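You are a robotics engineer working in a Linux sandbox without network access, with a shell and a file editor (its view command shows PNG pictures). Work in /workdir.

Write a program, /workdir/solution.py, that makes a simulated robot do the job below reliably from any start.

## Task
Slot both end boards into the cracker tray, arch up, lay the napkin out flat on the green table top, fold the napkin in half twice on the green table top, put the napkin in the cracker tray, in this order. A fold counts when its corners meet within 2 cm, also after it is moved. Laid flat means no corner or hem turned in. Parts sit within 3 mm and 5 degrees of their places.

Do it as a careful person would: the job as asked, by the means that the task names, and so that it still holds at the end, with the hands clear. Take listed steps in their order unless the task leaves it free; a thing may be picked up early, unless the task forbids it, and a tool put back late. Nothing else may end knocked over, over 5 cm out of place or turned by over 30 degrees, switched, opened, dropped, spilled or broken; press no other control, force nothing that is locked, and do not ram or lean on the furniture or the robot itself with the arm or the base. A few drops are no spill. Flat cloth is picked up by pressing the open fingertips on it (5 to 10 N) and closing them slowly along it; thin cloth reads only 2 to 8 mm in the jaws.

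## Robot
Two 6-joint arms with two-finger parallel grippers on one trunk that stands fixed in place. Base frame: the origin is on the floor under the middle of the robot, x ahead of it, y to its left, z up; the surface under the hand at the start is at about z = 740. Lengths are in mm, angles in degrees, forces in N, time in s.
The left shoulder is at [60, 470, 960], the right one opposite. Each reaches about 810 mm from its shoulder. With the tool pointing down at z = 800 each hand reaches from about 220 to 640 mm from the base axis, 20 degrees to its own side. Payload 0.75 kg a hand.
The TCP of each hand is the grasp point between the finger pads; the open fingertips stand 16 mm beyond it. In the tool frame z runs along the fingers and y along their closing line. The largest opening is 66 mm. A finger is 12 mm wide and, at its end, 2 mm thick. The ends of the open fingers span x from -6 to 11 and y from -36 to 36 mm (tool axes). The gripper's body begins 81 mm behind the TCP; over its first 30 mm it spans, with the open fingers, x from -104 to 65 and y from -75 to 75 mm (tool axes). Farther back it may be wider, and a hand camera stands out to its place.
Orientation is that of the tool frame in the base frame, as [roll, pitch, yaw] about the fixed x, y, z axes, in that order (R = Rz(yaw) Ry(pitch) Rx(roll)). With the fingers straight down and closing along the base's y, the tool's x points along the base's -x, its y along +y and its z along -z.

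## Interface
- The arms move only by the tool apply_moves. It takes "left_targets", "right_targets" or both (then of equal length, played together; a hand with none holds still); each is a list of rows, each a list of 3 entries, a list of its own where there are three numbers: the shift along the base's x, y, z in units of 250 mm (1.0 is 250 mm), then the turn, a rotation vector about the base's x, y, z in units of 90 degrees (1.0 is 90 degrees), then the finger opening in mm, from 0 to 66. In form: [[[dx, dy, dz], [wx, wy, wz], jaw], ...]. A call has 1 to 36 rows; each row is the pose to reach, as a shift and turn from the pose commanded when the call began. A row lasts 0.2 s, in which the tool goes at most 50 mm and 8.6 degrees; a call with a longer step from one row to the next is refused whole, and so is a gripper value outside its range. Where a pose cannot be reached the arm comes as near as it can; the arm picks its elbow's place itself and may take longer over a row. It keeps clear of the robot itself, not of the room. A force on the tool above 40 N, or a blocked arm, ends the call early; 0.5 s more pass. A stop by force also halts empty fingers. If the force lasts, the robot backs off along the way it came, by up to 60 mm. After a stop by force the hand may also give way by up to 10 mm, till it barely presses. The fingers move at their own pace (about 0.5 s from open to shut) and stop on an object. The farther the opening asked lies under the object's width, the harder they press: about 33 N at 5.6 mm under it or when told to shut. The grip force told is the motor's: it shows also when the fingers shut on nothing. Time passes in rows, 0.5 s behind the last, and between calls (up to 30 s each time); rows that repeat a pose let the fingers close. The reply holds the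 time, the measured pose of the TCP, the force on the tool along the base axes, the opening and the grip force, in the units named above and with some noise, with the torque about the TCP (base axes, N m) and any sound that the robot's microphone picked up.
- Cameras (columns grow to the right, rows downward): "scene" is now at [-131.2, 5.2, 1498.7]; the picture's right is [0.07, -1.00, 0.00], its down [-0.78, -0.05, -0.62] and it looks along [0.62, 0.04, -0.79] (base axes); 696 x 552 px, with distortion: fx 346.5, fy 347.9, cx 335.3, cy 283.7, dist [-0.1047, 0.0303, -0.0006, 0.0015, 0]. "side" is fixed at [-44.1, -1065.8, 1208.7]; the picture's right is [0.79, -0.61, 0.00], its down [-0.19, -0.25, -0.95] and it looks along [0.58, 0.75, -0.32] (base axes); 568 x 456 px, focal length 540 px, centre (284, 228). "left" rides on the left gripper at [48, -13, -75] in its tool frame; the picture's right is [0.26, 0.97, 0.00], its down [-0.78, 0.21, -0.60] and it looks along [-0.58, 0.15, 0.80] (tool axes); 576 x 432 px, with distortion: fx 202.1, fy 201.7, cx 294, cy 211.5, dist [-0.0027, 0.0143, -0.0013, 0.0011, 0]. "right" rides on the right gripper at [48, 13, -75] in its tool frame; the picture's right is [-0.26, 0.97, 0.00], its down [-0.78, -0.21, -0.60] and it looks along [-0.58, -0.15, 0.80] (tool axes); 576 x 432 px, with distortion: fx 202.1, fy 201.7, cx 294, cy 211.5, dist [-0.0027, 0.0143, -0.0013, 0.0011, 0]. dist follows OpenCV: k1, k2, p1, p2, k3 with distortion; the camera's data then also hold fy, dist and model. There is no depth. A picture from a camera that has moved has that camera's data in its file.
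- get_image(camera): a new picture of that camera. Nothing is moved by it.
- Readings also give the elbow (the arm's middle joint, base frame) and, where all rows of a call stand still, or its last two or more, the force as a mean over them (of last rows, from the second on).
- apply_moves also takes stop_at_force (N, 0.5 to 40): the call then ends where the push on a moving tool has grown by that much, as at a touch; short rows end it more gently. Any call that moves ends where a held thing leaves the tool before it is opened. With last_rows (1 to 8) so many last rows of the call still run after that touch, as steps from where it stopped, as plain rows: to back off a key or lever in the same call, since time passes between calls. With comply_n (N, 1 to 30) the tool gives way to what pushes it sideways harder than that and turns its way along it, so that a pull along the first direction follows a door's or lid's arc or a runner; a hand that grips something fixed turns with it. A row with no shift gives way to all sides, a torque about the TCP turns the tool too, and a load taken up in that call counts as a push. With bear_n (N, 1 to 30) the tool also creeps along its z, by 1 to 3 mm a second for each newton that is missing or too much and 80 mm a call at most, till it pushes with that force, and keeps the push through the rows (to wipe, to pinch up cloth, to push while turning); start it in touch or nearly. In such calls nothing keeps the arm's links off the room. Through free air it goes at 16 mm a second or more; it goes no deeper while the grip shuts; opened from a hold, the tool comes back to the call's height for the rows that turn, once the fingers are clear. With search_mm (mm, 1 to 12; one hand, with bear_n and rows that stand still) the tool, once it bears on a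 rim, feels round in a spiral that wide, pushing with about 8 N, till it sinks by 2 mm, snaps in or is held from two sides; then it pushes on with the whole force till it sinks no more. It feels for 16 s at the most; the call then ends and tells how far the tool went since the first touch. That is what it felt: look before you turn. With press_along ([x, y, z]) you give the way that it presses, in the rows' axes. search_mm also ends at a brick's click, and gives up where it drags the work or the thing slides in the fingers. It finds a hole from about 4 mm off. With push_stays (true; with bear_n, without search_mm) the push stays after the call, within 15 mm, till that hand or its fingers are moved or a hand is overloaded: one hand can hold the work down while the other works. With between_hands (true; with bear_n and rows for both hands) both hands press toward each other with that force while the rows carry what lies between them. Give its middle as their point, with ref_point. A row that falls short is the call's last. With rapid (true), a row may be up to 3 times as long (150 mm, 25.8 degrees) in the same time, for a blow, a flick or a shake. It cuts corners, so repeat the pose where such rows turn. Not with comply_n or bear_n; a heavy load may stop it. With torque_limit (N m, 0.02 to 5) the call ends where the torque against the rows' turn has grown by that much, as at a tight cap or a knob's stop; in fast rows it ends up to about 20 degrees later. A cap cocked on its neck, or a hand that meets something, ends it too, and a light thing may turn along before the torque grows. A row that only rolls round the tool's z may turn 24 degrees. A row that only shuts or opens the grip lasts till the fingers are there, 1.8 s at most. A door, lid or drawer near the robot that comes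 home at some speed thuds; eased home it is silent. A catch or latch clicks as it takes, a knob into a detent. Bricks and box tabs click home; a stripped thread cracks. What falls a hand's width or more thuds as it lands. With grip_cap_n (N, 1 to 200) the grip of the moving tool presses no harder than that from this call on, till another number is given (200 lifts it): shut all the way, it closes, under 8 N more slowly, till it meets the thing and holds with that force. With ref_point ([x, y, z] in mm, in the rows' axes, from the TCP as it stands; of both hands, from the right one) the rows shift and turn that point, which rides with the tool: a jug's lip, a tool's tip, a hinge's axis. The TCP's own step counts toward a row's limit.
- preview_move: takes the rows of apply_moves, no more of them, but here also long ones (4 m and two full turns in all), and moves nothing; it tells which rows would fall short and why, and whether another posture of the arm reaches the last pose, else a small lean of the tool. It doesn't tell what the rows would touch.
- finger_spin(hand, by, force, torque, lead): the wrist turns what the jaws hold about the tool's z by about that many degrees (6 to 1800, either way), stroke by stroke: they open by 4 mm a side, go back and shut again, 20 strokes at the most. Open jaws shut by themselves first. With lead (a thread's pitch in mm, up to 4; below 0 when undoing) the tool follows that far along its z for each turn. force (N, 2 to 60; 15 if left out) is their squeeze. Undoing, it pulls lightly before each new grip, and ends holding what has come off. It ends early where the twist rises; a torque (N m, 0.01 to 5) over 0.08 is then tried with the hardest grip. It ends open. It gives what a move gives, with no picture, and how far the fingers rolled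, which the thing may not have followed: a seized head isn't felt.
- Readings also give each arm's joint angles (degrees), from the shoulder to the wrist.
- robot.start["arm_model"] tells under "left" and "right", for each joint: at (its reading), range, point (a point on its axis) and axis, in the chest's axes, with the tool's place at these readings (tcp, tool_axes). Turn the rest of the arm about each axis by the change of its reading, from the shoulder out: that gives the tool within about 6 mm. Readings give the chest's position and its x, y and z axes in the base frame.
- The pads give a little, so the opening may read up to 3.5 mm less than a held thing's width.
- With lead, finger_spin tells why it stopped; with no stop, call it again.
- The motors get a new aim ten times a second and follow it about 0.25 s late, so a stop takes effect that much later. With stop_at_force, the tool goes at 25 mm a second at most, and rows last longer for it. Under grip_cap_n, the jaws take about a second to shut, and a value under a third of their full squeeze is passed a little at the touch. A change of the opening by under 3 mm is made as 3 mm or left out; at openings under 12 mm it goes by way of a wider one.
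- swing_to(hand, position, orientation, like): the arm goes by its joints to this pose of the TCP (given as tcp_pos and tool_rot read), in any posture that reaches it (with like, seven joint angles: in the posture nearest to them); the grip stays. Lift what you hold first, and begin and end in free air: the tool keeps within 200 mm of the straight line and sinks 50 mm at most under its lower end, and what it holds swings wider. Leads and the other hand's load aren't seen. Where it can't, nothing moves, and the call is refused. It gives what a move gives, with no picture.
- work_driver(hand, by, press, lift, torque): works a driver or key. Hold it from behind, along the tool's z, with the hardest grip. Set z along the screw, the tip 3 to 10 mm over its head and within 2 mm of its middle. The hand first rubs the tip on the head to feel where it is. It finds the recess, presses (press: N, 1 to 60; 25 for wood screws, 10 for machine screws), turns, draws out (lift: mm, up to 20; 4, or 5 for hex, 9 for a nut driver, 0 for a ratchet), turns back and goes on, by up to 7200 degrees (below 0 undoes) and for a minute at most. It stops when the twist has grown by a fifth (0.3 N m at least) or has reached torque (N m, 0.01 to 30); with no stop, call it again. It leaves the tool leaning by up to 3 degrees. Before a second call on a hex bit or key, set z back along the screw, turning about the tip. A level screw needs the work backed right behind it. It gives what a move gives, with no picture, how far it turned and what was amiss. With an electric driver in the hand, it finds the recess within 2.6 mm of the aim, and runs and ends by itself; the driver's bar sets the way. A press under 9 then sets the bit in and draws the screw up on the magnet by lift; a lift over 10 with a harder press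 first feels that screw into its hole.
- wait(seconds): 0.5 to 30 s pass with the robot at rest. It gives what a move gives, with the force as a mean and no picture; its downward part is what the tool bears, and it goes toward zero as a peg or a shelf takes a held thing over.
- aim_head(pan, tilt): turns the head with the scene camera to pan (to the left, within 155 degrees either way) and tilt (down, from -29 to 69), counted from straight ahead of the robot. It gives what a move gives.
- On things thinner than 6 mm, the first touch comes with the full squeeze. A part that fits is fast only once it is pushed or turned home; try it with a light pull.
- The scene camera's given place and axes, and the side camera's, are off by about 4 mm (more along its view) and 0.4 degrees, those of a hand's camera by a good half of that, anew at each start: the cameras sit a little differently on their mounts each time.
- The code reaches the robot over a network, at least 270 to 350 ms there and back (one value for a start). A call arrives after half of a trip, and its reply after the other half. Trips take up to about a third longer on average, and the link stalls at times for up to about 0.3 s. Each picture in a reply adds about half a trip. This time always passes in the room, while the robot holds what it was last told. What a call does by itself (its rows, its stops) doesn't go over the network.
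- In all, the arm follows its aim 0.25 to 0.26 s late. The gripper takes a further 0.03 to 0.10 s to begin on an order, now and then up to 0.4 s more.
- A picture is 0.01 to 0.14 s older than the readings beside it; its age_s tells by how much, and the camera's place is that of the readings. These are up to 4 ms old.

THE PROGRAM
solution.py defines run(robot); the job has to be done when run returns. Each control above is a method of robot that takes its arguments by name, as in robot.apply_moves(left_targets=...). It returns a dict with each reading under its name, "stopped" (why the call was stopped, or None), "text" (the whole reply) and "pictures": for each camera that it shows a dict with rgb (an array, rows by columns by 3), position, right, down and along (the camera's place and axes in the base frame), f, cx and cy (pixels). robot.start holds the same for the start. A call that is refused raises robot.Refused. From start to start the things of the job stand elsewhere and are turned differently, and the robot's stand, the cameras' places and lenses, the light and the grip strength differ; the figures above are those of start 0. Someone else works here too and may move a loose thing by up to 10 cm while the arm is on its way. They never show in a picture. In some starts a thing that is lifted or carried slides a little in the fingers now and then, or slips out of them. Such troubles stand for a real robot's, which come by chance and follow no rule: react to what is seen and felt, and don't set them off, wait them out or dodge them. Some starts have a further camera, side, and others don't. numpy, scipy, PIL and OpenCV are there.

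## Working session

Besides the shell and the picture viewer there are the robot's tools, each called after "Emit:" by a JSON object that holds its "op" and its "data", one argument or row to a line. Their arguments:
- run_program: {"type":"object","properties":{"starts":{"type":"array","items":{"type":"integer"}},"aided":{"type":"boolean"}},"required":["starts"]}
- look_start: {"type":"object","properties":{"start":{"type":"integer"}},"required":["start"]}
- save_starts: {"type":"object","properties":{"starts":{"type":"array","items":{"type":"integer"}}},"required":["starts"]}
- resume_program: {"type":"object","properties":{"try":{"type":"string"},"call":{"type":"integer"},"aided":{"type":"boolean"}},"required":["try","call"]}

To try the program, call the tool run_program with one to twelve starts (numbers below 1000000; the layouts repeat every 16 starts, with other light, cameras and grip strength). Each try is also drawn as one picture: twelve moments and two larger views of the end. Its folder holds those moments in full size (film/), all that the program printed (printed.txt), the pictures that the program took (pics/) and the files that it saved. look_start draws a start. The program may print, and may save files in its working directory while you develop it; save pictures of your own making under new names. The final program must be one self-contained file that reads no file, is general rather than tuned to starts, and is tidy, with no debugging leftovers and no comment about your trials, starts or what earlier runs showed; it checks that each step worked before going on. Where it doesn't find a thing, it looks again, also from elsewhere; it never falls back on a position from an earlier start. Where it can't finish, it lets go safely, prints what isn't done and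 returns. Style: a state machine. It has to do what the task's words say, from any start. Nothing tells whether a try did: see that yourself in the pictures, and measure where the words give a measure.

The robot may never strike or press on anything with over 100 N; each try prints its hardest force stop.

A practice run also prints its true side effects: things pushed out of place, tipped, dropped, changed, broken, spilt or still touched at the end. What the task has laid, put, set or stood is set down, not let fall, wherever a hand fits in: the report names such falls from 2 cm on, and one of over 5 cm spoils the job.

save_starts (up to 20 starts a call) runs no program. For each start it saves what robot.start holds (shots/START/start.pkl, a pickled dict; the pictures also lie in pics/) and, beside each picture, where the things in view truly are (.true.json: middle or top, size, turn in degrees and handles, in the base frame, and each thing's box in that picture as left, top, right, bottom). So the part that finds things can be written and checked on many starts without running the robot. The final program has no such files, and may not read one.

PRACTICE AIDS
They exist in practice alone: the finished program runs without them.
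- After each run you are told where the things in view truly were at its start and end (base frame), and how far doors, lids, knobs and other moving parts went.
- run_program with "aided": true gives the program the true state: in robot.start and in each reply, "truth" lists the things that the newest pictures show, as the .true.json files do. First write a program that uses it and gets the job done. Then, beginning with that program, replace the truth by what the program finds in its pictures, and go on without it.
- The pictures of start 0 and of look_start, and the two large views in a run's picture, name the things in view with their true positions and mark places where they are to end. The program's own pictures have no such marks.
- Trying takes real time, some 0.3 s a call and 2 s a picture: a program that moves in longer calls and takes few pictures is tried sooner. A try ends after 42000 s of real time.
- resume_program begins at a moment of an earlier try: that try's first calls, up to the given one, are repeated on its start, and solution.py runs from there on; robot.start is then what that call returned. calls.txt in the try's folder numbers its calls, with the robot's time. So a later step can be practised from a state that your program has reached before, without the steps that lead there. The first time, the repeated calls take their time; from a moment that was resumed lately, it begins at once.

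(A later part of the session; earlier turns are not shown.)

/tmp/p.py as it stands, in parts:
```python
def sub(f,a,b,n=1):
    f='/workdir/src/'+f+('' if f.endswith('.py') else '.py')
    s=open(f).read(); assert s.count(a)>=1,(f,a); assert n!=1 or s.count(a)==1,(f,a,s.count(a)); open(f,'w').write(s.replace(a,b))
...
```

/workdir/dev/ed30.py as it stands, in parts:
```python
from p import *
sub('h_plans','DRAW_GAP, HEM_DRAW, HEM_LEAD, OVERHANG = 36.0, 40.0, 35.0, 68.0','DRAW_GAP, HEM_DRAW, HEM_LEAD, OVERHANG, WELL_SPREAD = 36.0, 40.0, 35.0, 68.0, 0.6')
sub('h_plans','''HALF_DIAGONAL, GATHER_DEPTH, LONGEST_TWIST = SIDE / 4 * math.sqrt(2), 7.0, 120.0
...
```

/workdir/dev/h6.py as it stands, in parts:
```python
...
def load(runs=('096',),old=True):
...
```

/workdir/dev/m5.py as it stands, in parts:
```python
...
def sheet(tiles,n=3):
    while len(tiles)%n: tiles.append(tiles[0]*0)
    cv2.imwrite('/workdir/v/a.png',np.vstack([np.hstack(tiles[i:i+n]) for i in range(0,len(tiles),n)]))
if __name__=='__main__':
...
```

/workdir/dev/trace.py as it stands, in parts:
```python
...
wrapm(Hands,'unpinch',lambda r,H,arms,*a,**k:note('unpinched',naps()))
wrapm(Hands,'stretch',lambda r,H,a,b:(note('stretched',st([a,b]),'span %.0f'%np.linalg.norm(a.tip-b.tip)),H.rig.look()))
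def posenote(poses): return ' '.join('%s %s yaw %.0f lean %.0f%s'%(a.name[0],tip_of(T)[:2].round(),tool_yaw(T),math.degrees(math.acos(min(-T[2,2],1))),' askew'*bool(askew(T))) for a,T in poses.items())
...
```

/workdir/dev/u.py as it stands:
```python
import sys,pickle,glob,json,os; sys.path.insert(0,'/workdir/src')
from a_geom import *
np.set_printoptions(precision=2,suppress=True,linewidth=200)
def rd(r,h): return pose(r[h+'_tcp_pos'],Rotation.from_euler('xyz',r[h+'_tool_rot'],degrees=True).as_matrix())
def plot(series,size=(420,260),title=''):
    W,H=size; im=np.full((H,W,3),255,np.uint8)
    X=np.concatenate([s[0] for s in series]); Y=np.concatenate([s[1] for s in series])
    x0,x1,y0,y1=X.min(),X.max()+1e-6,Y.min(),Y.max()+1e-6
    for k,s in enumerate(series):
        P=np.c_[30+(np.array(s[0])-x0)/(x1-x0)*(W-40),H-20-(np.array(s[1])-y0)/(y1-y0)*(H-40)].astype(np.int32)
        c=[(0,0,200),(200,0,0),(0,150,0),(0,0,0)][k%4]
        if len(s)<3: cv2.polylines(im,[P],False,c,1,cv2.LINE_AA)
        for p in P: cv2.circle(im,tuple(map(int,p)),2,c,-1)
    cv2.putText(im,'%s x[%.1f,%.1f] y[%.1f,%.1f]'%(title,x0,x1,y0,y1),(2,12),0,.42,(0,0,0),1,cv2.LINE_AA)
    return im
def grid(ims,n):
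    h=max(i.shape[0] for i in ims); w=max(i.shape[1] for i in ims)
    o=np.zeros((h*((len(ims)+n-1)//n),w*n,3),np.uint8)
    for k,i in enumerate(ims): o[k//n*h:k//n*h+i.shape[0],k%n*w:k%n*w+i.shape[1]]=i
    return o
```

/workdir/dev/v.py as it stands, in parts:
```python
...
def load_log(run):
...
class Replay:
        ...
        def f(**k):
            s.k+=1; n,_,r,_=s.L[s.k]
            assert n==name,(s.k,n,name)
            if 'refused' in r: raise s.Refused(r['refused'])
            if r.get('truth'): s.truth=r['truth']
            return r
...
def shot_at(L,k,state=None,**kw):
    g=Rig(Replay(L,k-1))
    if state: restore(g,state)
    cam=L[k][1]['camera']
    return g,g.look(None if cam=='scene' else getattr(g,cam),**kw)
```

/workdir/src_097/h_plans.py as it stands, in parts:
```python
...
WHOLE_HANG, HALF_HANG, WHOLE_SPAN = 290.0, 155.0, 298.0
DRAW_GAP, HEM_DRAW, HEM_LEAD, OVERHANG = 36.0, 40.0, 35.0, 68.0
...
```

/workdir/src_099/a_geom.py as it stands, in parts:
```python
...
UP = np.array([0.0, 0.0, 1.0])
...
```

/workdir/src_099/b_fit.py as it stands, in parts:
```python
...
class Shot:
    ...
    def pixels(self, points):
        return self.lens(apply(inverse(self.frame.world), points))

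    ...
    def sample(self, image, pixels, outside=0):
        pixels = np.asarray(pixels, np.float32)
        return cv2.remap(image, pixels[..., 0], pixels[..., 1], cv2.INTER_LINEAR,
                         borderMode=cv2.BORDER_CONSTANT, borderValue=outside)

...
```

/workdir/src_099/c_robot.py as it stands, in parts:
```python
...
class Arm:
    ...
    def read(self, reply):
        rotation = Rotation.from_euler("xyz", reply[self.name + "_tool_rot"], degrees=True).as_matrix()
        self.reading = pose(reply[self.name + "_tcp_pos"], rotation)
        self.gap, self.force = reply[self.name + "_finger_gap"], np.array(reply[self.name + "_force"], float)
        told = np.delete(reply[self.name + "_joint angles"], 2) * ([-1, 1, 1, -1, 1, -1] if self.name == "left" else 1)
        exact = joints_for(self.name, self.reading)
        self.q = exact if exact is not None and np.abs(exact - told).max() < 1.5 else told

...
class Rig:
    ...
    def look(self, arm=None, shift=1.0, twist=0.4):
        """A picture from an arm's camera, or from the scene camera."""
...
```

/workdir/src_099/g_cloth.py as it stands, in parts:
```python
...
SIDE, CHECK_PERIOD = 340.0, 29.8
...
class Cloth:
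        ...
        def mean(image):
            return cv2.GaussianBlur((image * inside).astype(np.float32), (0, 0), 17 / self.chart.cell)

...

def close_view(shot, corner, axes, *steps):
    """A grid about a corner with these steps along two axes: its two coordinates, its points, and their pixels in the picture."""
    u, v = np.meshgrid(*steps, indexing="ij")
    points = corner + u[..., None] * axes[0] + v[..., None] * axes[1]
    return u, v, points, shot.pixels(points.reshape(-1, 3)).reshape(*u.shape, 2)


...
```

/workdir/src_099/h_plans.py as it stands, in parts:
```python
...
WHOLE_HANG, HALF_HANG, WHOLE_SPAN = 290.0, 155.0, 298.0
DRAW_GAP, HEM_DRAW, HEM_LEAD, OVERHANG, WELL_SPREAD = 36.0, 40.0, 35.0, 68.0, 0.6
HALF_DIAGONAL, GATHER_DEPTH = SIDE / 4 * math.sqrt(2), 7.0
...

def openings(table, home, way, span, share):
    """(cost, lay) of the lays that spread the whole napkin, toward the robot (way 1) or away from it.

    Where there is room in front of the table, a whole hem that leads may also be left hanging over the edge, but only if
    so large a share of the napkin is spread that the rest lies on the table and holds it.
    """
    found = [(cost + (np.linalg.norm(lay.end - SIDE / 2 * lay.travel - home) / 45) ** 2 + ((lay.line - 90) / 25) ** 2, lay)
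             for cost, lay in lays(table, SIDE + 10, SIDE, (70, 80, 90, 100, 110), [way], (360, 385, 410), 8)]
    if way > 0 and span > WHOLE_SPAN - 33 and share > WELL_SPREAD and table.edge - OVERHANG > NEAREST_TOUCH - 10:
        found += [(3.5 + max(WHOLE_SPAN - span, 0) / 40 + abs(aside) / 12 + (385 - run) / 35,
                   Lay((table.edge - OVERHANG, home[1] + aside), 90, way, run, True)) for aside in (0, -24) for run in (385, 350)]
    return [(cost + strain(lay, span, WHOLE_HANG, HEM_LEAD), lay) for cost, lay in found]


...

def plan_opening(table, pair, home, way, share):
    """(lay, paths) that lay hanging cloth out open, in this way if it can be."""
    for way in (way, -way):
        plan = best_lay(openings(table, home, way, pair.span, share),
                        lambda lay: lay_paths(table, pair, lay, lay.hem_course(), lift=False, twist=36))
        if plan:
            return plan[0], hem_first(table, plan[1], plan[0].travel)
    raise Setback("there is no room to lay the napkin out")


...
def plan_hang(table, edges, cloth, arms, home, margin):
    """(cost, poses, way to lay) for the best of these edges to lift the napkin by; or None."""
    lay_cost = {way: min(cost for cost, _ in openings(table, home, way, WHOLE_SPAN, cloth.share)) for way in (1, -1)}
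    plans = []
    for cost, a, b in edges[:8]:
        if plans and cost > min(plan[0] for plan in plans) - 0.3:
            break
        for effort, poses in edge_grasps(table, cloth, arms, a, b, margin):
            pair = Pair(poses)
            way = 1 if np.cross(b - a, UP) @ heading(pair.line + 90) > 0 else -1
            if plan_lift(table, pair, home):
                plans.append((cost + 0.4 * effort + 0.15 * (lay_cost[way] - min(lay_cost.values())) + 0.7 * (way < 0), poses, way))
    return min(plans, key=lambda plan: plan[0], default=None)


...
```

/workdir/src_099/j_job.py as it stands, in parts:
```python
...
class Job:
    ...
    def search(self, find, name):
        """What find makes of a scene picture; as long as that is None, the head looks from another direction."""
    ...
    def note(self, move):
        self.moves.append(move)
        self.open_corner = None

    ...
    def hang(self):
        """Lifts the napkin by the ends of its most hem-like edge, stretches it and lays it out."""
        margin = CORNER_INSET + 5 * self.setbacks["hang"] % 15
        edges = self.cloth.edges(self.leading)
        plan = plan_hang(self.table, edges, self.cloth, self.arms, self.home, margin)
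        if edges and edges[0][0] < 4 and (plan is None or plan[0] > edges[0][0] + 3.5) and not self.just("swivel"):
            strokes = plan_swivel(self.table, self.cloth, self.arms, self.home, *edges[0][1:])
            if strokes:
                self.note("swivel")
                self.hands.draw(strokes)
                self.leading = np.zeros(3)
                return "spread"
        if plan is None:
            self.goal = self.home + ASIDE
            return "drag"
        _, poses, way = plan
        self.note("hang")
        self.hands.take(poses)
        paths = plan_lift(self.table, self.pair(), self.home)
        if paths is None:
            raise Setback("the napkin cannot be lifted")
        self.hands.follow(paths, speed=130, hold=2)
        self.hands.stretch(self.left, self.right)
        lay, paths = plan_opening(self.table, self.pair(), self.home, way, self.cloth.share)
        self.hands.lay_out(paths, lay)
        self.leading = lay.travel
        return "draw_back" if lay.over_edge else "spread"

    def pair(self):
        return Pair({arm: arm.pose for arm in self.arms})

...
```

```bash
cd /workdir/dev && python3 m1.py | grep -E '^##|end \[2[0-4][0-9]' | cut -c1-150; cat v.py | head -70
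```

```text
## 094_start103 7
## 094_start97 1
  t230 area 0.42 open 0.42 edge 4.8 span 148 end [240. 158.] line 90 travel [-1.  0.] run 350 -> 0.42 -> 0.65
  t302 area 0.67 open 0.65 edge 3.3 span 272 end [240. 158.] line 90 travel [-1.  0.] run 385 -> 0.70 -> 0.89
  t458 area 0.89 open 0.85 edge 1.4 span 285 end [240. 158.] line 90 travel [-1.  0.] run 385 -> 0.74 -> 0.88
  t611 area 0.91 open 0.85 edge 1.4 span 290 end [240. 146.] line 90 travel [-1.  0.] run 385 -> 0.75 -> 0.89
  t764 area 0.90 open 0.85 edge 1.8 span 293 end [240. 146.] line 90 travel [-1.  0.] run 385 -> 0.74 -> 0.88
  t915 area 0.91 open 0.86 edge 1.6 span 296 end [240. 146.] line 90 travel [-1.  0.] run 385 -> 0.76 -> 0.88
  t1066 area 0.90 open 0.85 edge 1.4 span 290 end [240. 146.] line 90 travel [-1.  0.] run 385 -> 0.72 -> 0.90
  t1217 area 0.90 open 0.85 edge 1.3 span 299 end [240. 158.] line 90 travel [-1.  0.] run 385 -> 0.70 -> 0.85
  t1367 area 0.91 open 0.86 edge 1.7 span 307 end [240. 146.] line 90 travel [-1.  0.] run 385 -> 0.75 -> 0.87
## 095_start113 1
  t195 area 0.47 open 0.47 edge 4.8 span 191 end [240. 158.] line 90 travel [-1.  0.] run 350 -> 0.30 -> --
## 095_start119 7
## 096_start129 1
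  t268 area 0.61 open 0.59 edge 1.9 span 301 end [242. 146.] line 90 travel [-1.  0.] run 385 -> 0.76 -> 1.00
## 098_start1009 1
  t282 area 0.51 open 0.53 edge 4.1 span 296 end [240. 158.] line 90 travel [-1.  0.] run 385 -> 0.63 -> 0.57
  t353 area 0.57 open 0.57 edge 4.9 span 302 end [240. 158.] line 90 travel [-1.  0.] run 385 -> 0.73 -> 0.87
  t516 area 0.99 open 0.96 edge 1.0 span 301 end [240. 158.] line 90 travel [-1.  0.] run 385 -> 0.69 -> 0.98
  t850 area 0.75 open 0.72 edge 3.3 span 294 end [240. 158.] line 90 travel [-1.  0.] run 385 -> 0.75 -> 0.99
  t1203 area 0.64 open 0.62 edge 4.0 span 293 end [240. 158.] line 90 travel [-1.  0.] run 385 -> 0.81 -> 1.00
## 098_start1015 7
## 098_start1025 1
  t346 area 0.73 open 0.71 edge 2.3 span 281 end [238. 158.] line 90 travel [-1.  0.] run 385 -> 0.69 -> 0.99
  t545 area 1.02 open 0.99 edge 1.2 span 293 end [238. 158.] line 90 travel [-1.  0.] run 385 -> 0.77 -> 0.98
  t887 area 1.01 open 0.96 edge 0.9 span 290 end [238. 158.] line 90 travel [-1.  0.] run 385 -> 0.72 -> 0.99
## 098_start1041 1
  t298 area 0.72 open 0.70 edge 4.2 span 279 end [238. 158.] line 90 travel [-1.  0.] run 385 -> 0.78 -> 0.87
  t571 area 1.01 open 0.98 edge 0.5 span 287 end [238. 158.] line 90 travel [-1.  0.] run 385 -> 0.75 -> 0.98
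## 098_start1057 1
  t637 area 0.62 open 0.62 edge 1.1 span 283 end [240. 158.] line 90 travel [-1.  0.] run 385 -> 0.72 -> 1.00
  t907 area 0.99 open 0.96 edge 0.8 span 295 end [240. 158.] line 90 travel [-1.  0.] run 385 -> 0.75 -> 0.98
  t1197 area 0.79 open 0.77 edge 3.4 span 289 end [240. 158.] line 90 travel [-1.  0.] run 385 -> 0.75 -> 0.99
  t1737 area 0.48 open 0.47 edge 4.0 span 294 end [240. 158.] line 90 travel [-1.  0.] run 385 -> 0.31 -> --
## 098_start1073 1
  t454 area 0.96 open 0.92 edge 0.8 span 298 end [238. 158.] line 90 travel [-1.  0.] run 385 -> 0.80 -> 0.96
  t520 area 1.00 open 0.96 edge 0.7 span 301 end [238. 158.] line 90 travel [-1.  0.] run 385 -> 0.81 -> 0.99
  t1644 area 0.31 open 0.32 edge 4.3 span 294 end [238. 158.] line 90 travel [-1.  0.] run 385 -> 0.33 -> --
## 098_start1089 1
  t268 area 0.49 open 0.50 edge 4.7 span 265 end [240. 158.] line 90 travel [-1.  0.] run 385 -> 0.38 -> --
## 098_start1105 1
  t301 area 0.54 open 0.54 edge 4.7 span 293 end [240. 158.] line 90 travel [-1.  0.] run 385 -> 0.34 -> --
## 099_start1121 1
  t484 area 0.72 open 0.71 edge 1.4 span 292 end [240. 158.] line 90 travel [-1.  0.] run 385 -> 0.71 -> 0.94
  t638 area 1.02 open 0.97 edge 1.1 span 283 end [240. 158.] line 90 travel [-1.  0.] run 385 -> 0.81 -> 1.00
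## 099_start1127 7
## 099_start1137 1
  t1696 area 1.02 open 0.98 edge 1.8 span 278 end [238. 146.] line 90 travel [-1.  0.] run 385 -> 0.82 -> 0.99
## 099_start1153 1
  t1221 area 0.87 open 0.84 edge 2.1 span 292 end [238. 158.] line 90 travel [-1.  0.] run 385 -> 0.75 -> 0.98
## 099_start1169 1
  t804 area 0.77 open 0.76 edge 1.3 span 280 end [240. 158.] line 90 travel [-1.  0.] run 385 -> 0.59 -> 0.69
  t893 area 0.63 open 0.63 edge 0.8 span 289 end [240. 158.] line 90 travel [-1.  0.] run 385 -> 0.16 -> --
## 099_start1185 1
  t322 area 0.62 open 0.60 edge 1.6 span 282 end [240. 158.] line 90 travel [-1.  0.] run 385 -> 0.49 -> 0.50
  t513 area 0.61 open 0.60 edge 3.6 span 280 end [240. 158.] line 90 travel [-1.  0.] run 385 -> 0.35 -> --
## 099_start1201 1
  t877 area 0.85 open 0.82 edge 3.0 span 291 end [240. 146.] line 90 travel [-1.  0.] run 385 -> 0.58 -> 0.97
  t982 area 0.86 open 0.82 edge 3.0 span 289 end [240. 134.] line 90 travel [-1.  0.] run 385 -> 0.70 -> 0.96
  t1049 area 1.01 open 0.96 edge 0.8 span 299 end [240. 146.] line 90 travel [-1.  0.] run 385 -> 0.73 -> 0.98
  t1116 area 1.02 open 0.98 edge 1.3 span 297 end [240. 146.] line 90 travel [-1.  0.] run 385 -> 0.78 -> 0.96
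  t1183 area 1.02 open 0.96 edge 0.6 span 302 end [240. 146.] line 90 travel [-1.  0.] run 385 -> 0.77 -> 0.96
  t1327 area 0.86 open 0.82 edge 2.5 span 291 end [240. 146.] line 90 travel [-1.  0.] run 385 -> 0.80 -> 0.98
  t1394 area 1.02 open 0.98 edge 0.6 span 296 end [240. 146.] line 90 travel [-1.  0.] run 385 -> 0.81 -> 0.97
  t1460 area 1.02 open 0.97 edge 0.5 span 303 end [240. 146.] line 90 travel [-1.  0.] run 385 -> 0.77 -> 0.96
  t1527 area 1.01 open 0.96 edge 0.7 span 301 end [240. 146.] line 90 travel [-1.  0.] run 385 -> 0.77 -> 0.96
  t1674 area 0.86 open 0.82 edge 2.2 span 296 end [240. 146.] line 90 travel [-1.  0.] run 385 -> 0.77 -> 0.96
  t1741 area 1.01 open 0.96 edge 0.7 span 298 end [240. 146.] line 90 travel [-1.  0.] run 385 -> 0.76 -> 0.95
  t1807 area 1.00 open 0.95 edge 0.8 span 300 end [240. 146.] line 90 travel [-1.  0.] run 385 -> 0.75 -> 0.95
  t1875 area 1.01 open 0.95 edge 0.6 span 301 end [240. 146.] line 90 travel [-1.  0.] run 385 -> 0.77 -> 0.96
## 099_start1217 1
  t519 area 0.71 open 0.69 edge 4.2 span 293 end [238. 158.] line 90 travel [-1.  0.] run 385 -> 0.76 -> 0.99
## 099_start1233 1
  t320 area 0.73 open 0.70 edge 2.0 span 288 end [238. 158.] line 90 travel [-1.  0.] run 385 -> 0.68 -> 0.90
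from u import *
import re
for f in sorted(glob.glob('/workdir/src/[b-y]_*.py')): exec(compile(open(f).read(),f,'exec'))
def draw(shot,bodies,others=(),k=2,crop=None):
    im=cv2.resize(shot.rgb[:,:,::-1].astype(np.uint8),None,fx=k,fy=k,interpolation=cv2.INTER_CUBIC)
    for c in cv2.findContours(shot.hidden,cv2.RETR_LIST,cv2.CHAIN_APPROX_NONE)[0]: cv2.polylines(im,[c*k],True,(255,128,0),1)
    A=[]
    for b in bodies:
        e=Edges(shot,b,list(bodies)+list(others))
        if not len(e.at): continue
        e.seek_edge(1.5); A.append(e.at)
        for p,w,m in zip(e.at,e.weight/e.density,e.misses()):
            cv2.circle(im,tuple(np.round(((p+.5)*k-.5)*16).astype(int)),14,(255,255,0) if w>.3 and abs(m)<.8 else (0,0,255),-1,cv2.LINE_AA,4)
    if crop and A:
        A=np.vstack(A); a=np.maximum((A.min(0)-crop)*k,0).astype(int); b=((A.max(0)+crop)*k).astype(int); im=im[a[1]:b[1],a[0]:b[0]]
    return im
class Fake:
    class Refused(Exception): pass
    def __init__(s,start): s.start=start
    def get_image(s,camera): return {'pictures':s.start['pictures']}
def start_rig(s): return Rig(Fake(pickle.load(open(f'/workdir/shots/{s}/start.pkl','rb'))))
def start_truth(s): return json.load(open(f'/workdir/shots/{s}/pics/000_scene.true.json'))['things']
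def load_log(run):
    d=glob.glob(f'/workdir/runs/{run}*')[0] if not os.path.isdir(run) else run
    L=pickle.load(open(d+'/log.pkl','rb')); files=sorted(glob.glob(d+'/pics/*.png'))
    by={}
    for f in files: by.setdefault(os.path.basename(f)[:-4].split('_')[1],[]).append(f)
    for cam,fs in by.items():
        ents=[e[2]['pictures'][cam] for e in L if cam in (e[2].get('pictures') or {})]
        for p,f in zip(ents[::-1],fs[::-1]): p['rgb']=cv2.imread(f)[:,:,::-1].copy(); p['file']=f
    return L
class Replay:
    class Refused(Exception): pass
    def __init__(s,L,at=0):
        s.L=L; s.k=at
        s.start=[e[2] for e in L[:at+1] if 'left_tcp_pos' in e[2]][-1]; s.truth=L[at][2].get('truth')
    def thing(s, name): return [t for t in s.truth or [] if t["name"] == name and "centre" in t]
    def __getattr__(s,name):
        def f(**k):
            s.k+=1; n,_,r,_=s.L[s.k]
            assert n==name,(s.k,n,name)
            if 'refused' in r: raise s.Refused(r['refused'])
            if r.get('truth'): s.truth=r['truth']
            return r
        return f
def restore(rig, path):
    d = pickle.load(open(path, "rb")); rig.head_error = d["head"]; rig.head_doubt=(1.0,0.12)
    for a in (rig.left, rig.right): a.offsets, a.mount, a.side, a.jaw = d["arms"][a.name]
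    return d["extra"]
def shot_at(L,k,state=None,**kw):
    g=Rig(Replay(L,k-1))
    if state: restore(g,state)
    cam=L[k][1]['camera']
    return g,g.look(None if cam=='scene' else getattr(g,cam),**kw)
```

```bash
cd /workdir/dev && cat > n1.py <<'EOF'
from v import *
out=[]
for d in sorted(glob.glob('/workdir/runs/09[4-9]_*')):
    try: T=open(d+'/dev.txt').read().split('\n')
    except: continue
    s=int(d.split('start')[1])
    if s%16 not in (1,): continue
    if not glob.glob(d+'/pics/*.png'): print('no pics',d); continue
    L=load_log(d)
    for i,l in enumerate(T):
        if '] lay end' in l and 'stretched' in ''.join(T[i-2:i]):
            sl=[x for x in T[i-2:i] if 'stretched' in x][0]
            call=int(re.search(r'\[\s*(\d+)',sl).group(1))
            k=min(j for j in range(call,len(L)) if L[j][0]=='get_image')
            if 'rgb' not in L[k][2]['pictures']['scene']: continue
            st=max((f for f in glob.glob(d+'/state_*.pkl') if int(f.split('_')[-1][:-4])<=k),key=lambda f:int(f.split('_')[-1][:-4]))
            g,shot=shot_at(L,k,st)
            a,b=g.left.tip,g.right.tip
            pts=np.linspace(a,b,31)[:,None]-UP*np.arange(0,361,5.0)[:,None]
            px=shot.pixels(pts.reshape(-1,3)).reshape(31,-1,2)
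            red=shot.sample(shot.red,px)
            j=[q for q in range(i,len(T)) if '===== spread' in T[q]][:1]
            v2=[x for x in T[j[0]:] if 'VIEW' in x or 'SETBACK' in x][:1] if j else ['']
            nxt=[x for x in T[i:] if 'laid out' in x or 'SETBACK' in x][:1]
            o=lambda x:(re.search(r'open (\S+)',x) or [0,'--'])[1]
            over=bool(re.search(r'end \[2[0-4]\d',l))
            out.append(dict(run=d.split('/')[-1],k=k,over=over,red=red,px=px,laid=o(nxt[0]) if nxt else '',then=o(v2[0]) if v2 else '',file=L[k][2]['pictures']['scene']['file'],span=np.linalg.norm(a-b),z=a[2]))
pickle.dump(out,open('hangs.pkl','wb')); print(len(out))
EOF
grep -m3 stretched ../runs/099_start1169/dev.txt; time python3 n1.py
```

```text
[243 t501 r463] stretched l tip [ 409.  215. 1111.] F [-3.  1. -2.] gap 3.4 fl 1.5 r tip [ 397.   21. 1113.] F [2. 5. 2.] gap 2.2 fl -1.2 span 193
[261 t554 r618] stretched l tip [ 419.  276. 1110.] F [ 6. -3.  3.] gap 2.2 fl 1.8 r tip [ 421.  -24. 1102.] F [-2. -2. -4.] gap 2.0 fl -1.0 span 299
[289 t635 r808] stretched l tip [ 409.  227. 1108.] F [-5.  2. -4.] gap 2.2 fl 0.6 r tip [ 411.  -13. 1115.] F [0. 1. 1.] gap 2.0 fl -0.3 span 240
113
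real	0m33.049s
user	0m26.966s
sys	0m1.328s
```

```bash
cd /workdir/dev && cat > n2.py <<'EOF'
from v import *
H=pickle.load(open('hangs.pkl','rb'))
rows=[]
for h in H:
    m=h['red']>0.095
    # drop: depth of cloth per column, contiguous from 40 mm down, allowing small gaps
    mm=ndimage.binary_closing(m,np.ones((1,5)),border_value=0)|m
    drop=np.array([ (np.argmin(np.r_[c[12:],False])+12)*5 for c in mm])
    h['drop']=drop; h['fill']=m[:, 12:61].mean()
    rows.append(h)
for h in sorted([h for h in rows if h['over']],key=lambda h:np.percentile(h['drop'],25)):
    print(h['run'][4:],h['k'],'span %.0f z %.0f'%(h['span'],h['z']-740),'p10/25/50/75',np.percentile(h['drop'],[10,25,50,75]).round(),'fill %.2f'%h['fill'],h['laid'],h['then'])
ims=[]
sel=[h for h in rows if h['over'] and h['then']=='--']+[h for h in rows if h['over'] and h['then']!='--'][::6]
for h in sel[:15]:
    im=cv2.imread(h['file'])
    for p in h['px'][::5,::12].reshape(-1,2): cv2.circle(im,tuple(p.round().astype(int)),1,(255,0,0),-1)
    im=im[130:400,120:440].copy(); cv2.putText(im,h['run'][9:]+' '+h['then']+' %d'%np.percentile(h['drop'],25),(3,14),0,.5,(0,0,255),2); ims.append(im)
while len(ims)%5: ims.append(ims[0]*0)
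cv2.imwrite('/workdir/v/a.png',np.vstack([np.hstack(ims[i:i+5]) for i in range(0,len(ims),5)]))
EOF
python3 n2.py
```

```text
start1057 665 span 294 z 371 p10/25/50/75 [ 80. 115. 165. 210.] fill 0.45 0.31 --
start1089 126 span 265 z 372 p10/25/50/75 [ 80. 135. 165. 188.] fill 0.38 0.38 --
start1169 382 span 289 z 370 p10/25/50/75 [130. 135. 140. 145.] fill 0.36 0.16 --
start113 93 span 191 z 372 p10/25/50/75 [125. 140. 150. 165.] fill 0.36 0.30 --
start1233 132 span 288 z 372 p10/25/50/75 [ 80. 155. 225. 260.] fill 0.58 0.68 0.90
start97 112 span 148 z 373 p10/25/50/75 [145. 160. 165. 172.] fill 0.43 0.42 0.65
start1105 140 span 293 z 371 p10/25/50/75 [100. 160. 195. 218.] fill 0.51 0.34 --
start1185 136 span 282 z 370 p10/25/50/75 [155. 160. 165. 170.] fill 0.46 0.49 0.50
start1009 138 span 296 z 372 p10/25/50/75 [160. 172. 190. 210.] fill 0.52 0.63 0.57
start1169 350 span 280 z 372 p10/25/50/75 [185. 185. 190. 195.] fill 0.56 0.59 0.69
start1201 343 span 291 z 370 p10/25/50/75 [175. 190. 205. 218.] fill 0.58 0.58 0.97
start1073 659 span 294 z 371 p10/25/50/75 [110. 220. 235. 255.] fill 0.64 0.33 --
start1185 208 span 280 z 370 p10/25/50/75 [205. 220. 225. 230.] fill 0.68 0.35 --
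start1121 198 span 292 z 372 p10/25/50/75 [240. 245. 250. 255.] fill 0.75 0.71 0.94
start1009 164 span 302 z 370 p10/25/50/75 [235. 255. 265. 272.] fill 0.81 0.73 0.87
start1057 358 span 295 z 369 p10/25/50/75 [270. 270. 275. 285.] fill 0.88 0.75 0.98
start1057 457 span 289 z 369 p10/25/50/75 [265. 270. 280. 280.] fill 0.88 0.75 0.99
start1009 343 span 294 z 369 p10/25/50/75 [270. 272. 275. 275.] fill 0.88 0.75 0.99
start129 120 span 301 z 376 p10/25/50/75 [265. 275. 280. 285.] fill 0.90 0.76 1.00
start1041 231 span 287 z 370 p10/25/50/75 [270. 275. 285. 295.] fill 0.92 0.75 0.98
start1025 153 span 281 z 369 p10/25/50/75 [280. 280. 290. 300.] fill 0.94 0.69 0.99
start1217 200 span 293 z 370 p10/25/50/75 [275. 280. 285. 285.] fill 0.91 0.76 0.99
start97 412 span 290 z 370 p10/25/50/75 [280. 285. 285. 285.] fill 0.92 0.72 0.90
start1057 264 span 283 z 369 p10/25/50/75 [285. 285. 290. 290.] fill 0.93 0.72 1.00
start1201 623 span 296 z 369 p10/25/50/75 [285. 285. 285. 290.] fill 0.93 0.77 0.96
start97 247 span 290 z 370 p10/25/50/75 [290. 290. 295. 300.] fill 0.96 0.75 0.89
start97 467 span 299 z 370 p10/25/50/75 [290. 290. 295. 298.] fill 0.96 0.70 0.85
start1009 470 span 293 z 369 p10/25/50/75 [290. 290. 295. 295.] fill 0.95 0.81 1.00
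start1025 348 span 290 z 371 p10/25/50/75 [285. 290. 290. 290.] fill 0.94 0.72 0.99
start1201 407 span 299 z 372 p10/25/50/75 [285. 290. 295. 295.] fill 0.95 0.73 0.98
start1201 575 span 301 z 370 p10/25/50/75 [290. 290. 295. 300.] fill 0.96 0.77 0.96
start1201 695 span 301 z 371 p10/25/50/75 [290. 290. 290. 295.] fill 0.95 0.77 0.96
start1025 225 span 293 z 370 p10/25/50/75 [290. 295. 295. 305.] fill 0.97 0.77 0.98
start1201 383 span 289 z 369 p10/25/50/75 [280. 295. 300. 300.] fill 0.96 0.70 0.96
start1201 455 span 302 z 372 p10/25/50/75 [285. 295. 300. 300.] fill 0.96 0.77 0.96
start1201 551 span 303 z 369 p10/25/50/75 [290. 295. 300. 300.] fill 0.97 0.77 0.96
start1201 647 span 298 z 370 p10/25/50/75 [295. 295. 300. 300.] fill 0.98 0.76 0.95
start1201 671 span 300 z 372 p10/25/50/75 [295. 295. 300. 308.] fill 0.98 0.75 0.95
start97 137 span 272 z 370 p10/25/50/75 [290. 300. 305. 315.] fill 0.97 0.70 0.89
start97 192 span 285 z 371 p10/25/50/75 [300. 300. 310. 312.] fill 0.99 0.74 0.88
start1009 226 span 301 z 371 p10/25/50/75 [270. 300. 305. 305.] fill 0.97 0.69 0.98
start1201 431 span 297 z 370 p10/25/50/75 [295. 300. 305. 305.] fill 0.99 0.78 0.96
start1201 503 span 291 z 370 p10/25/50/75 [290. 300. 305. 308.] fill 0.99 0.80 0.98
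start1121 256 span 283 z 371 p10/25/50/75 [295. 302. 305. 310.] fill 0.99 0.81 1.00
start97 302 span 293 z 369 p10/25/50/75 [295. 305. 310. 310.] fill 0.99 0.74 0.88
start1153 484 span 292 z 373 p10/25/50/75 [305. 305. 305. 312.] fill 1.00 0.75 0.98
start97 357 span 296 z 370 p10/25/50/75 [305. 310. 315. 315.] fill 1.00 0.76 0.88
start97 522 span 307 z 370 p10/25/50/75 [310. 315. 320. 325.] fill 1.00 0.75 0.87
start1073 197 span 298 z 371 p10/25/50/75 [300. 315. 320. 320.] fill 0.99 0.80 0.96
start1073 221 span 301 z 372 p10/25/50/75 [315. 318. 320. 320.] fill 1.00 0.81 0.99
start1201 527 span 296 z 370 p10/25/50/75 [300. 318. 320. 320.] fill 1.00 0.81 0.97
start1041 131 span 279 z 372 p10/25/50/75 [320. 320. 325. 330.] fill 1.00 0.78 0.87
start1137 592 span 278 z 369 p10/25/50/75 [320. 325. 330. 330.] fill 1.00 0.82 0.99
```

View /workdir/v/a.png

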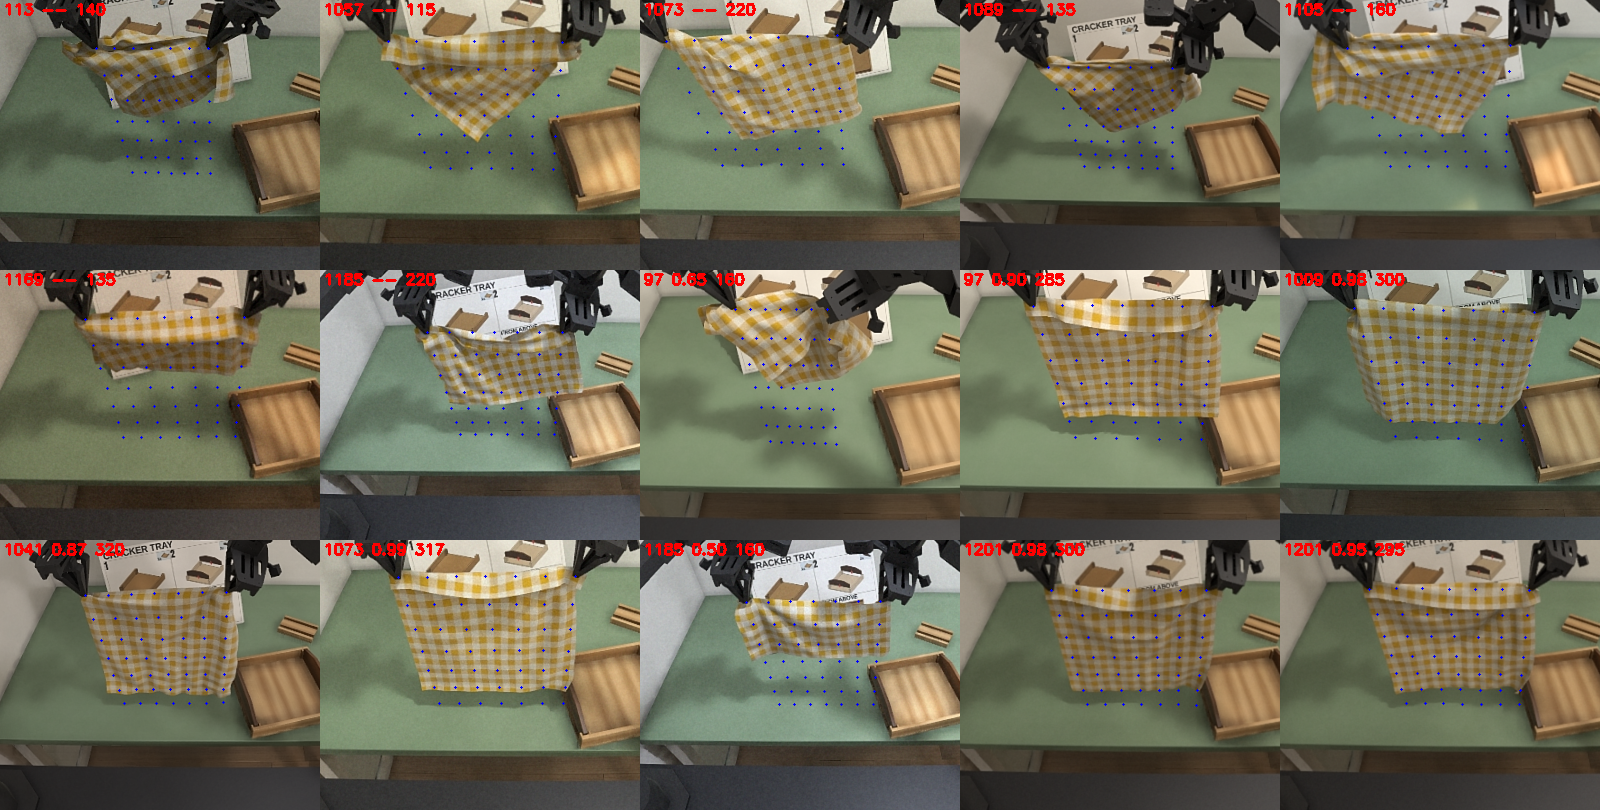

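```bash
cd /workdir/dev && python3 - <<'EOF'
from p import *
sub('g_cloth','''def close_view(shot, corner, axes, *steps):''','''def hangs_whole(shot, ends):
    """Whether the napkin is seen to hang down by its whole length between these two points."""
    curtain = np.linspace(*ends, 31)[:, None] - UP * np.arange(60, SIDE - 39, 5.0)[:, None]
    return np.mean(shot.sample(shot.red, shot.pixels(curtain.reshape(-1, 3))[None]) > 0.095) > 0.8


def close_view(shot, corner, axes, *steps):''')
sub('h_plans','DRAW_GAP, HEM_DRAW, HEM_LEAD, OVERHANG, WELL_SPREAD = 36.0, 40.0, 35.0, 68.0, 0.6','DRAW_GAP, HEM_DRAW, HEM_LEAD, OVERHANG = 36.0, 40.0, 35.0, 68.0')
sub('h_plans','def openings(table, home, way, span, share):','def openings(table, home, way, span, whole):')
sub('h_plans','''    Where there is room in front of the table, a whole hem that leads may also be left hanging over the edge, but only if
    so large a share of the napkin is spread that the rest lies on the table and holds it.''','''    Where there is room in front of the table, the leading hem may also be left hanging over the edge, but only if the
    napkin hangs at its whole length, so that enough of it comes to lie on the table to hold it.''')
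sub('h_plans','if way > 0 and span > WHOLE_SPAN - 33 and share > WELL_SPREAD and','if way > 0 and whole and span > WHOLE_SPAN - 33 and')
sub('h_plans','def plan_opening(table, pair, home, way, share):','def plan_opening(table, pair, home, way, whole):')
sub('h_plans','openings(table, home, way, pair.span, share)','openings(table, home, way, pair.span, whole)')
sub('h_plans','openings(table, home, way, WHOLE_SPAN, cloth.share))','openings(table, home, way, WHOLE_SPAN, cloth.share > 0.6))')
sub('j_job','''        lay, paths = plan_opening(self.table, self.pair(), self.home, way, self.cloth.share)
''','''        whole = hangs_whole(self.rig.look(), (self.left.tip, self.right.tip))
        lay, paths = plan_opening(self.table, self.pair(), self.home, way, whole)
''')
s=open('trace.py').read().replace(",'span %.0f'%np.linalg.norm(a.tip-b.tip)),H.rig.look()))",",'span %.0f'%np.linalg.norm(a.tip-b.tip))))\nwrapm(globals(),'hangs_whole',lambda r,*a:note('whole',r))")
open('trace.py','w').write(s)
EOF
grep -n "def sample" -A12 ../src/b_fit.py; grep -E '=====|VIEW|cloth \[\[|SETBACK|stroke' ../runs/099_start1233/dev.txt | sed -n '30,110p' | cut -c1-210
```

```text
78:    def sample(self, image, pixels, outside=0):
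79-        pixels = np.asarray(pixels, np.float32)
80-        return cv2.remap(image, pixels[..., 0], pixels[..., 1], cv2.INTER_LINEAR,
81-                         borderMode=cv2.BORDER_CONSTANT, borderValue=outside)
82-
83-    def clear(self, pixels):
84-        """Which of these pixels lie in the picture and are not covered by the robot."""
85-        return self.sample(self.hidden, pixels, 255) == 0
86-
87-    def hide(self, points, margin):
88-        """Marks the outline of a convex part of the robot as covered."""
89-        local = apply(inverse(self.frame.world), points)
90-        ahead, behind = local[local[:, 2] > 12], local[local[:, 2] <= 12]
[147 t364 r597] stroke l [609. 152.] yaw 147 lean 27 by [ 13. -44.]
[153 t380 r617] ===== spread
[155 t386 r622] VIEW (648,279,6) (627,8,15) (292,-36,1) (312,304,1) top 30 open 0.90 d [272 337 338 341 432 475] stowed False near 298.0
[155 t386 r622]    cloth [[285, -38], [631, -4], [657, 283], [310, 313]] len [348. 288. 348. 352.] blunt [12. 11. 25.  9.] rag [ 6. 28.  7.  8.] area 0.93 skew 41 flaws 5.8
[155 t386 r623] ===== turn
[155 t386 r627] stroke l [556. 179.] yaw 105 lean 9 askew by [-125.   60.] r [377.  98.] yaw -175 lean 45 askew by [140. -26.]
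[161 t409 r657] ===== spread
[163 t416 r662] VIEW (453,375,5) (666,170,14) (472,-56,6) (312,132,1) top 33 open 0.63 d [247 281 296 298 356 431] stowed False near 298.0
[163 t416 r662]    cloth [[315, 144], [519, -39], [697, 148], [452, 371]] len [274. 259. 331. 265.] blunt [ 2.  2. 32.  4.] rag [33. 34. 14. 13.] area 0.64 skew -33 flaws 9.7
[163 t416 r662] ===== drag
[163 t416 r662] stroke l [454. 352.] yaw 163 lean 0 by [-30. 216.]
[169 t430 r680] ===== spread
[171 t433 r684] VIEW (422,587,5) (647,330,13) (417,115,1) (277,303,-48) top 28 open 0.79 d [239 315 323 342 376 472] stowed False near 298.0
[171 t433 r684]    cloth [[438, 113], [655, 341], [422, 596], [251, 328]] len [314. 345. 317. 285.] blunt [12.  3.  5. 24.] rag [16.  5.  3. 38.] area 0.81 skew 79 flaws 6.1
[171 t433 r685] ===== shove
[171 t433 r687] ===== hang
[171 t433 r706] ===== drag
[171 t433 r706] stroke l [498. 490.] yaw -174 lean 0 by [14. 26.]
[177 t464 r725] ===== spread
[179 t467 r728] VIEW (422,596,6) (659,351,13) (427,124,1) (277,307,-49) top 26 open 0.83 d [242 325 328 341 389 472] stowed False near 298.0
[179 t467 r728]    cloth [[245, 329], [445, 129], [668, 364], [431, 613]] len [282. 323. 344. 340.] blunt [31.  6.  2. 12.] rag [36. 13. 10.  5.] area 0.85 skew -60 flaws 6.4
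[179 t467 r730] ===== shove
[179 t467 r731] ===== hang
[179 t467 r746] ===== drag
[179 t467 r746] stroke l [522. 496.] yaw -175 lean 0 by [ 8. 13.]
[185 t498 r766] ===== spread
[187 t501 r770] VIEW (428,603,6) (667,359,13) (432,129,3) (277,317,-48) top 26 open 0.85 d [249 328 329 342 397 474] stowed False near 298.0
[187 t501 r770]    cloth [[245, 337], [449, 136], [675, 372], [437, 619]] len [286. 327. 343. 341.] blunt [29.  3.  2. 11.] rag [34. 11.  9.  6.] area 0.87 skew -51 flaws 6.0
[187 t501 r771] ===== shove
[187 t501 r773] ===== hang
[187 t501 r787] ===== drag
[187 t501 r788] stroke l [528. 506.] yaw -175 lean 0 by [4. 6.]
[193 t531 r809] ===== spread
[195 t535 r813] VIEW (432,606,5) (669,360,13) (434,131,3) (277,321,-48) top 26 open 0.85 d [252 328 329 342 399 475] stowed False near 298.0
[195 t535 r813]    cloth [[245, 342], [449, 138], [678, 373], [441, 620]] len [289. 328. 342. 340.] blunt [29.  3.  1. 10.] rag [32. 10.  8.  6.] area 0.88 skew -49 flaws 5.7
[195 t535 r814] ===== shove
[195 t535 r815] ===== hang
[195 t535 r831] ===== drag
[195 t535 r831] stroke l [522. 518.] yaw -174 lean 0 by [2. 4.]
[201 t565 r854] ===== spread
[203 t568 r858] VIEW (434,607,5) (669,360,13) (434,131,3) (277,324,-48) top 26 open 0.85 d [254 328 328 341 398 476] stowed False near 298.0
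[203 t568 r858]    cloth [[245, 343], [450, 139], [678, 373], [443, 622]] len [289. 326. 342. 341.] blunt [29.  3.  2. 11.] rag [33. 11.  9.  6.] area 0.88 skew -50 flaws 5.7
[203 t568 r860] ===== shove
[203 t568 r861] ===== hang
[203 t568 r875] ===== drag
[203 t568 r876] stroke l [522. 520.] yaw -173 lean 0 by [2. 3.]
[209 t598 r896] ===== spread
[211 t602 r900] VIEW (437,608,5) (669,360,13) (434,132,3) (277,326,-47) top 26 open 0.85 d [255 328 328 340 398 476] stowed False near 298.0
[211 t602 r900]    cloth [[245, 345], [452, 140], [678, 373], [445, 623]] len [291. 324. 341. 342.] blunt [30.  3.  2. 11.] rag [33. 10.  9.  6.] area 0.88 skew -49 flaws 5.5
[211 t602 r901] ===== shove
[211 t602 r903] ===== hang
[211 t602 r918] ===== drag
[211 t602 r918] stroke l [524. 520.] yaw -174 lean 0 by [1. 2.]
[217 t631 r937] ===== spread
[219 t635 r941] VIEW (439,609,5) (670,360,13) (434,133,3) (277,328,-47) top 25 open 0.85 d [255 328 328 340 399 476] stowed False near 298.0
[219 t635 r941]    cloth [[245, 347], [451, 141], [679, 373], [446, 623]] len [292. 325. 341. 341.] blunt [28.  3.  1. 10.] rag [33. 11.  8.  6.] area 0.88 skew -48 flaws 5.4
[219 t635 r942] ===== shove
[219 t635 r944] ===== hang
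[219 t635 r958] ===== drag
[219 t635 r959] stroke l [528. 516.] yaw -174 lean 0 by [1. 1.]
[225 t665 r979] ===== spread
[227 t668 r983] VIEW (439,609,5) (670,360,13) (434,133,3) (277,328,-47) top 25 open 0.85 d [255 328 328 340 399 476] stowed False near 298.0
[227 t668 r983]    cloth [[245, 348], [451, 141], [679, 373], [447, 623]] len [292. 326. 341. 341.] blunt [30.  3.  0.  9.] rag [32. 11.  7.  6.] area 0.88 skew -48 flaws 5.4
[227 t668 r984] ===== shove
[227 t668 r985] ===== hang
[227 t668 r999] ===== drag
[227 t668 r1000] stroke l [524. 522.] yaw -173 lean 0 by [1. 1.]
[233 t698 r1019] ===== spread
[235 t702 r1023] VIEW (439,609,5) (670,360,13) (434,133,3) (277,328,-47) top 25 open 0.85 d [255 328 328 340 399 476] stowed False near 298.0
[235 t702 r1023]    cloth [[245, 348], [451, 141], [679, 373], [446, 622]] len [292. 326. 341. 340.] blunt [28.  3.  1.  9.] rag [33. 11.  7.  6.] area 0.88 skew -47 flaws 5.4
[235 t702 r1024] ===== shove
[235 t702 r1026] ===== hang
[235 t702 r1042] ===== drag
[235 t702 r1042] stroke l [524. 522.] yaw -173 lean 0 by [1. 1.]
[241 t731 r1062] ===== spread
[243 t735 r1066] VIEW (440,609,5) (670,360,13) (434,133,3) (277,328,-47) top 25 open 0.85 d [255 328 329 339 399 476] stowed False near 298.0
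[243 t735 r1066]    cloth [[245, 348], [451, 141], [679, 373], [447, 623]] len [292. 326. 340. 341.] blunt [30.  3.  1.  9.] rag [32. 11.  8.  6.] area 0.88 skew -48 flaws 5.4
[243 t735 r1067] ===== shove
[243 t735 r1069] ===== hang
[243 t735 r1083] ===== drag
[243 t735 r1083] stroke l [522. 524.] yaw -173 lean 0 by [1. 1.]
```

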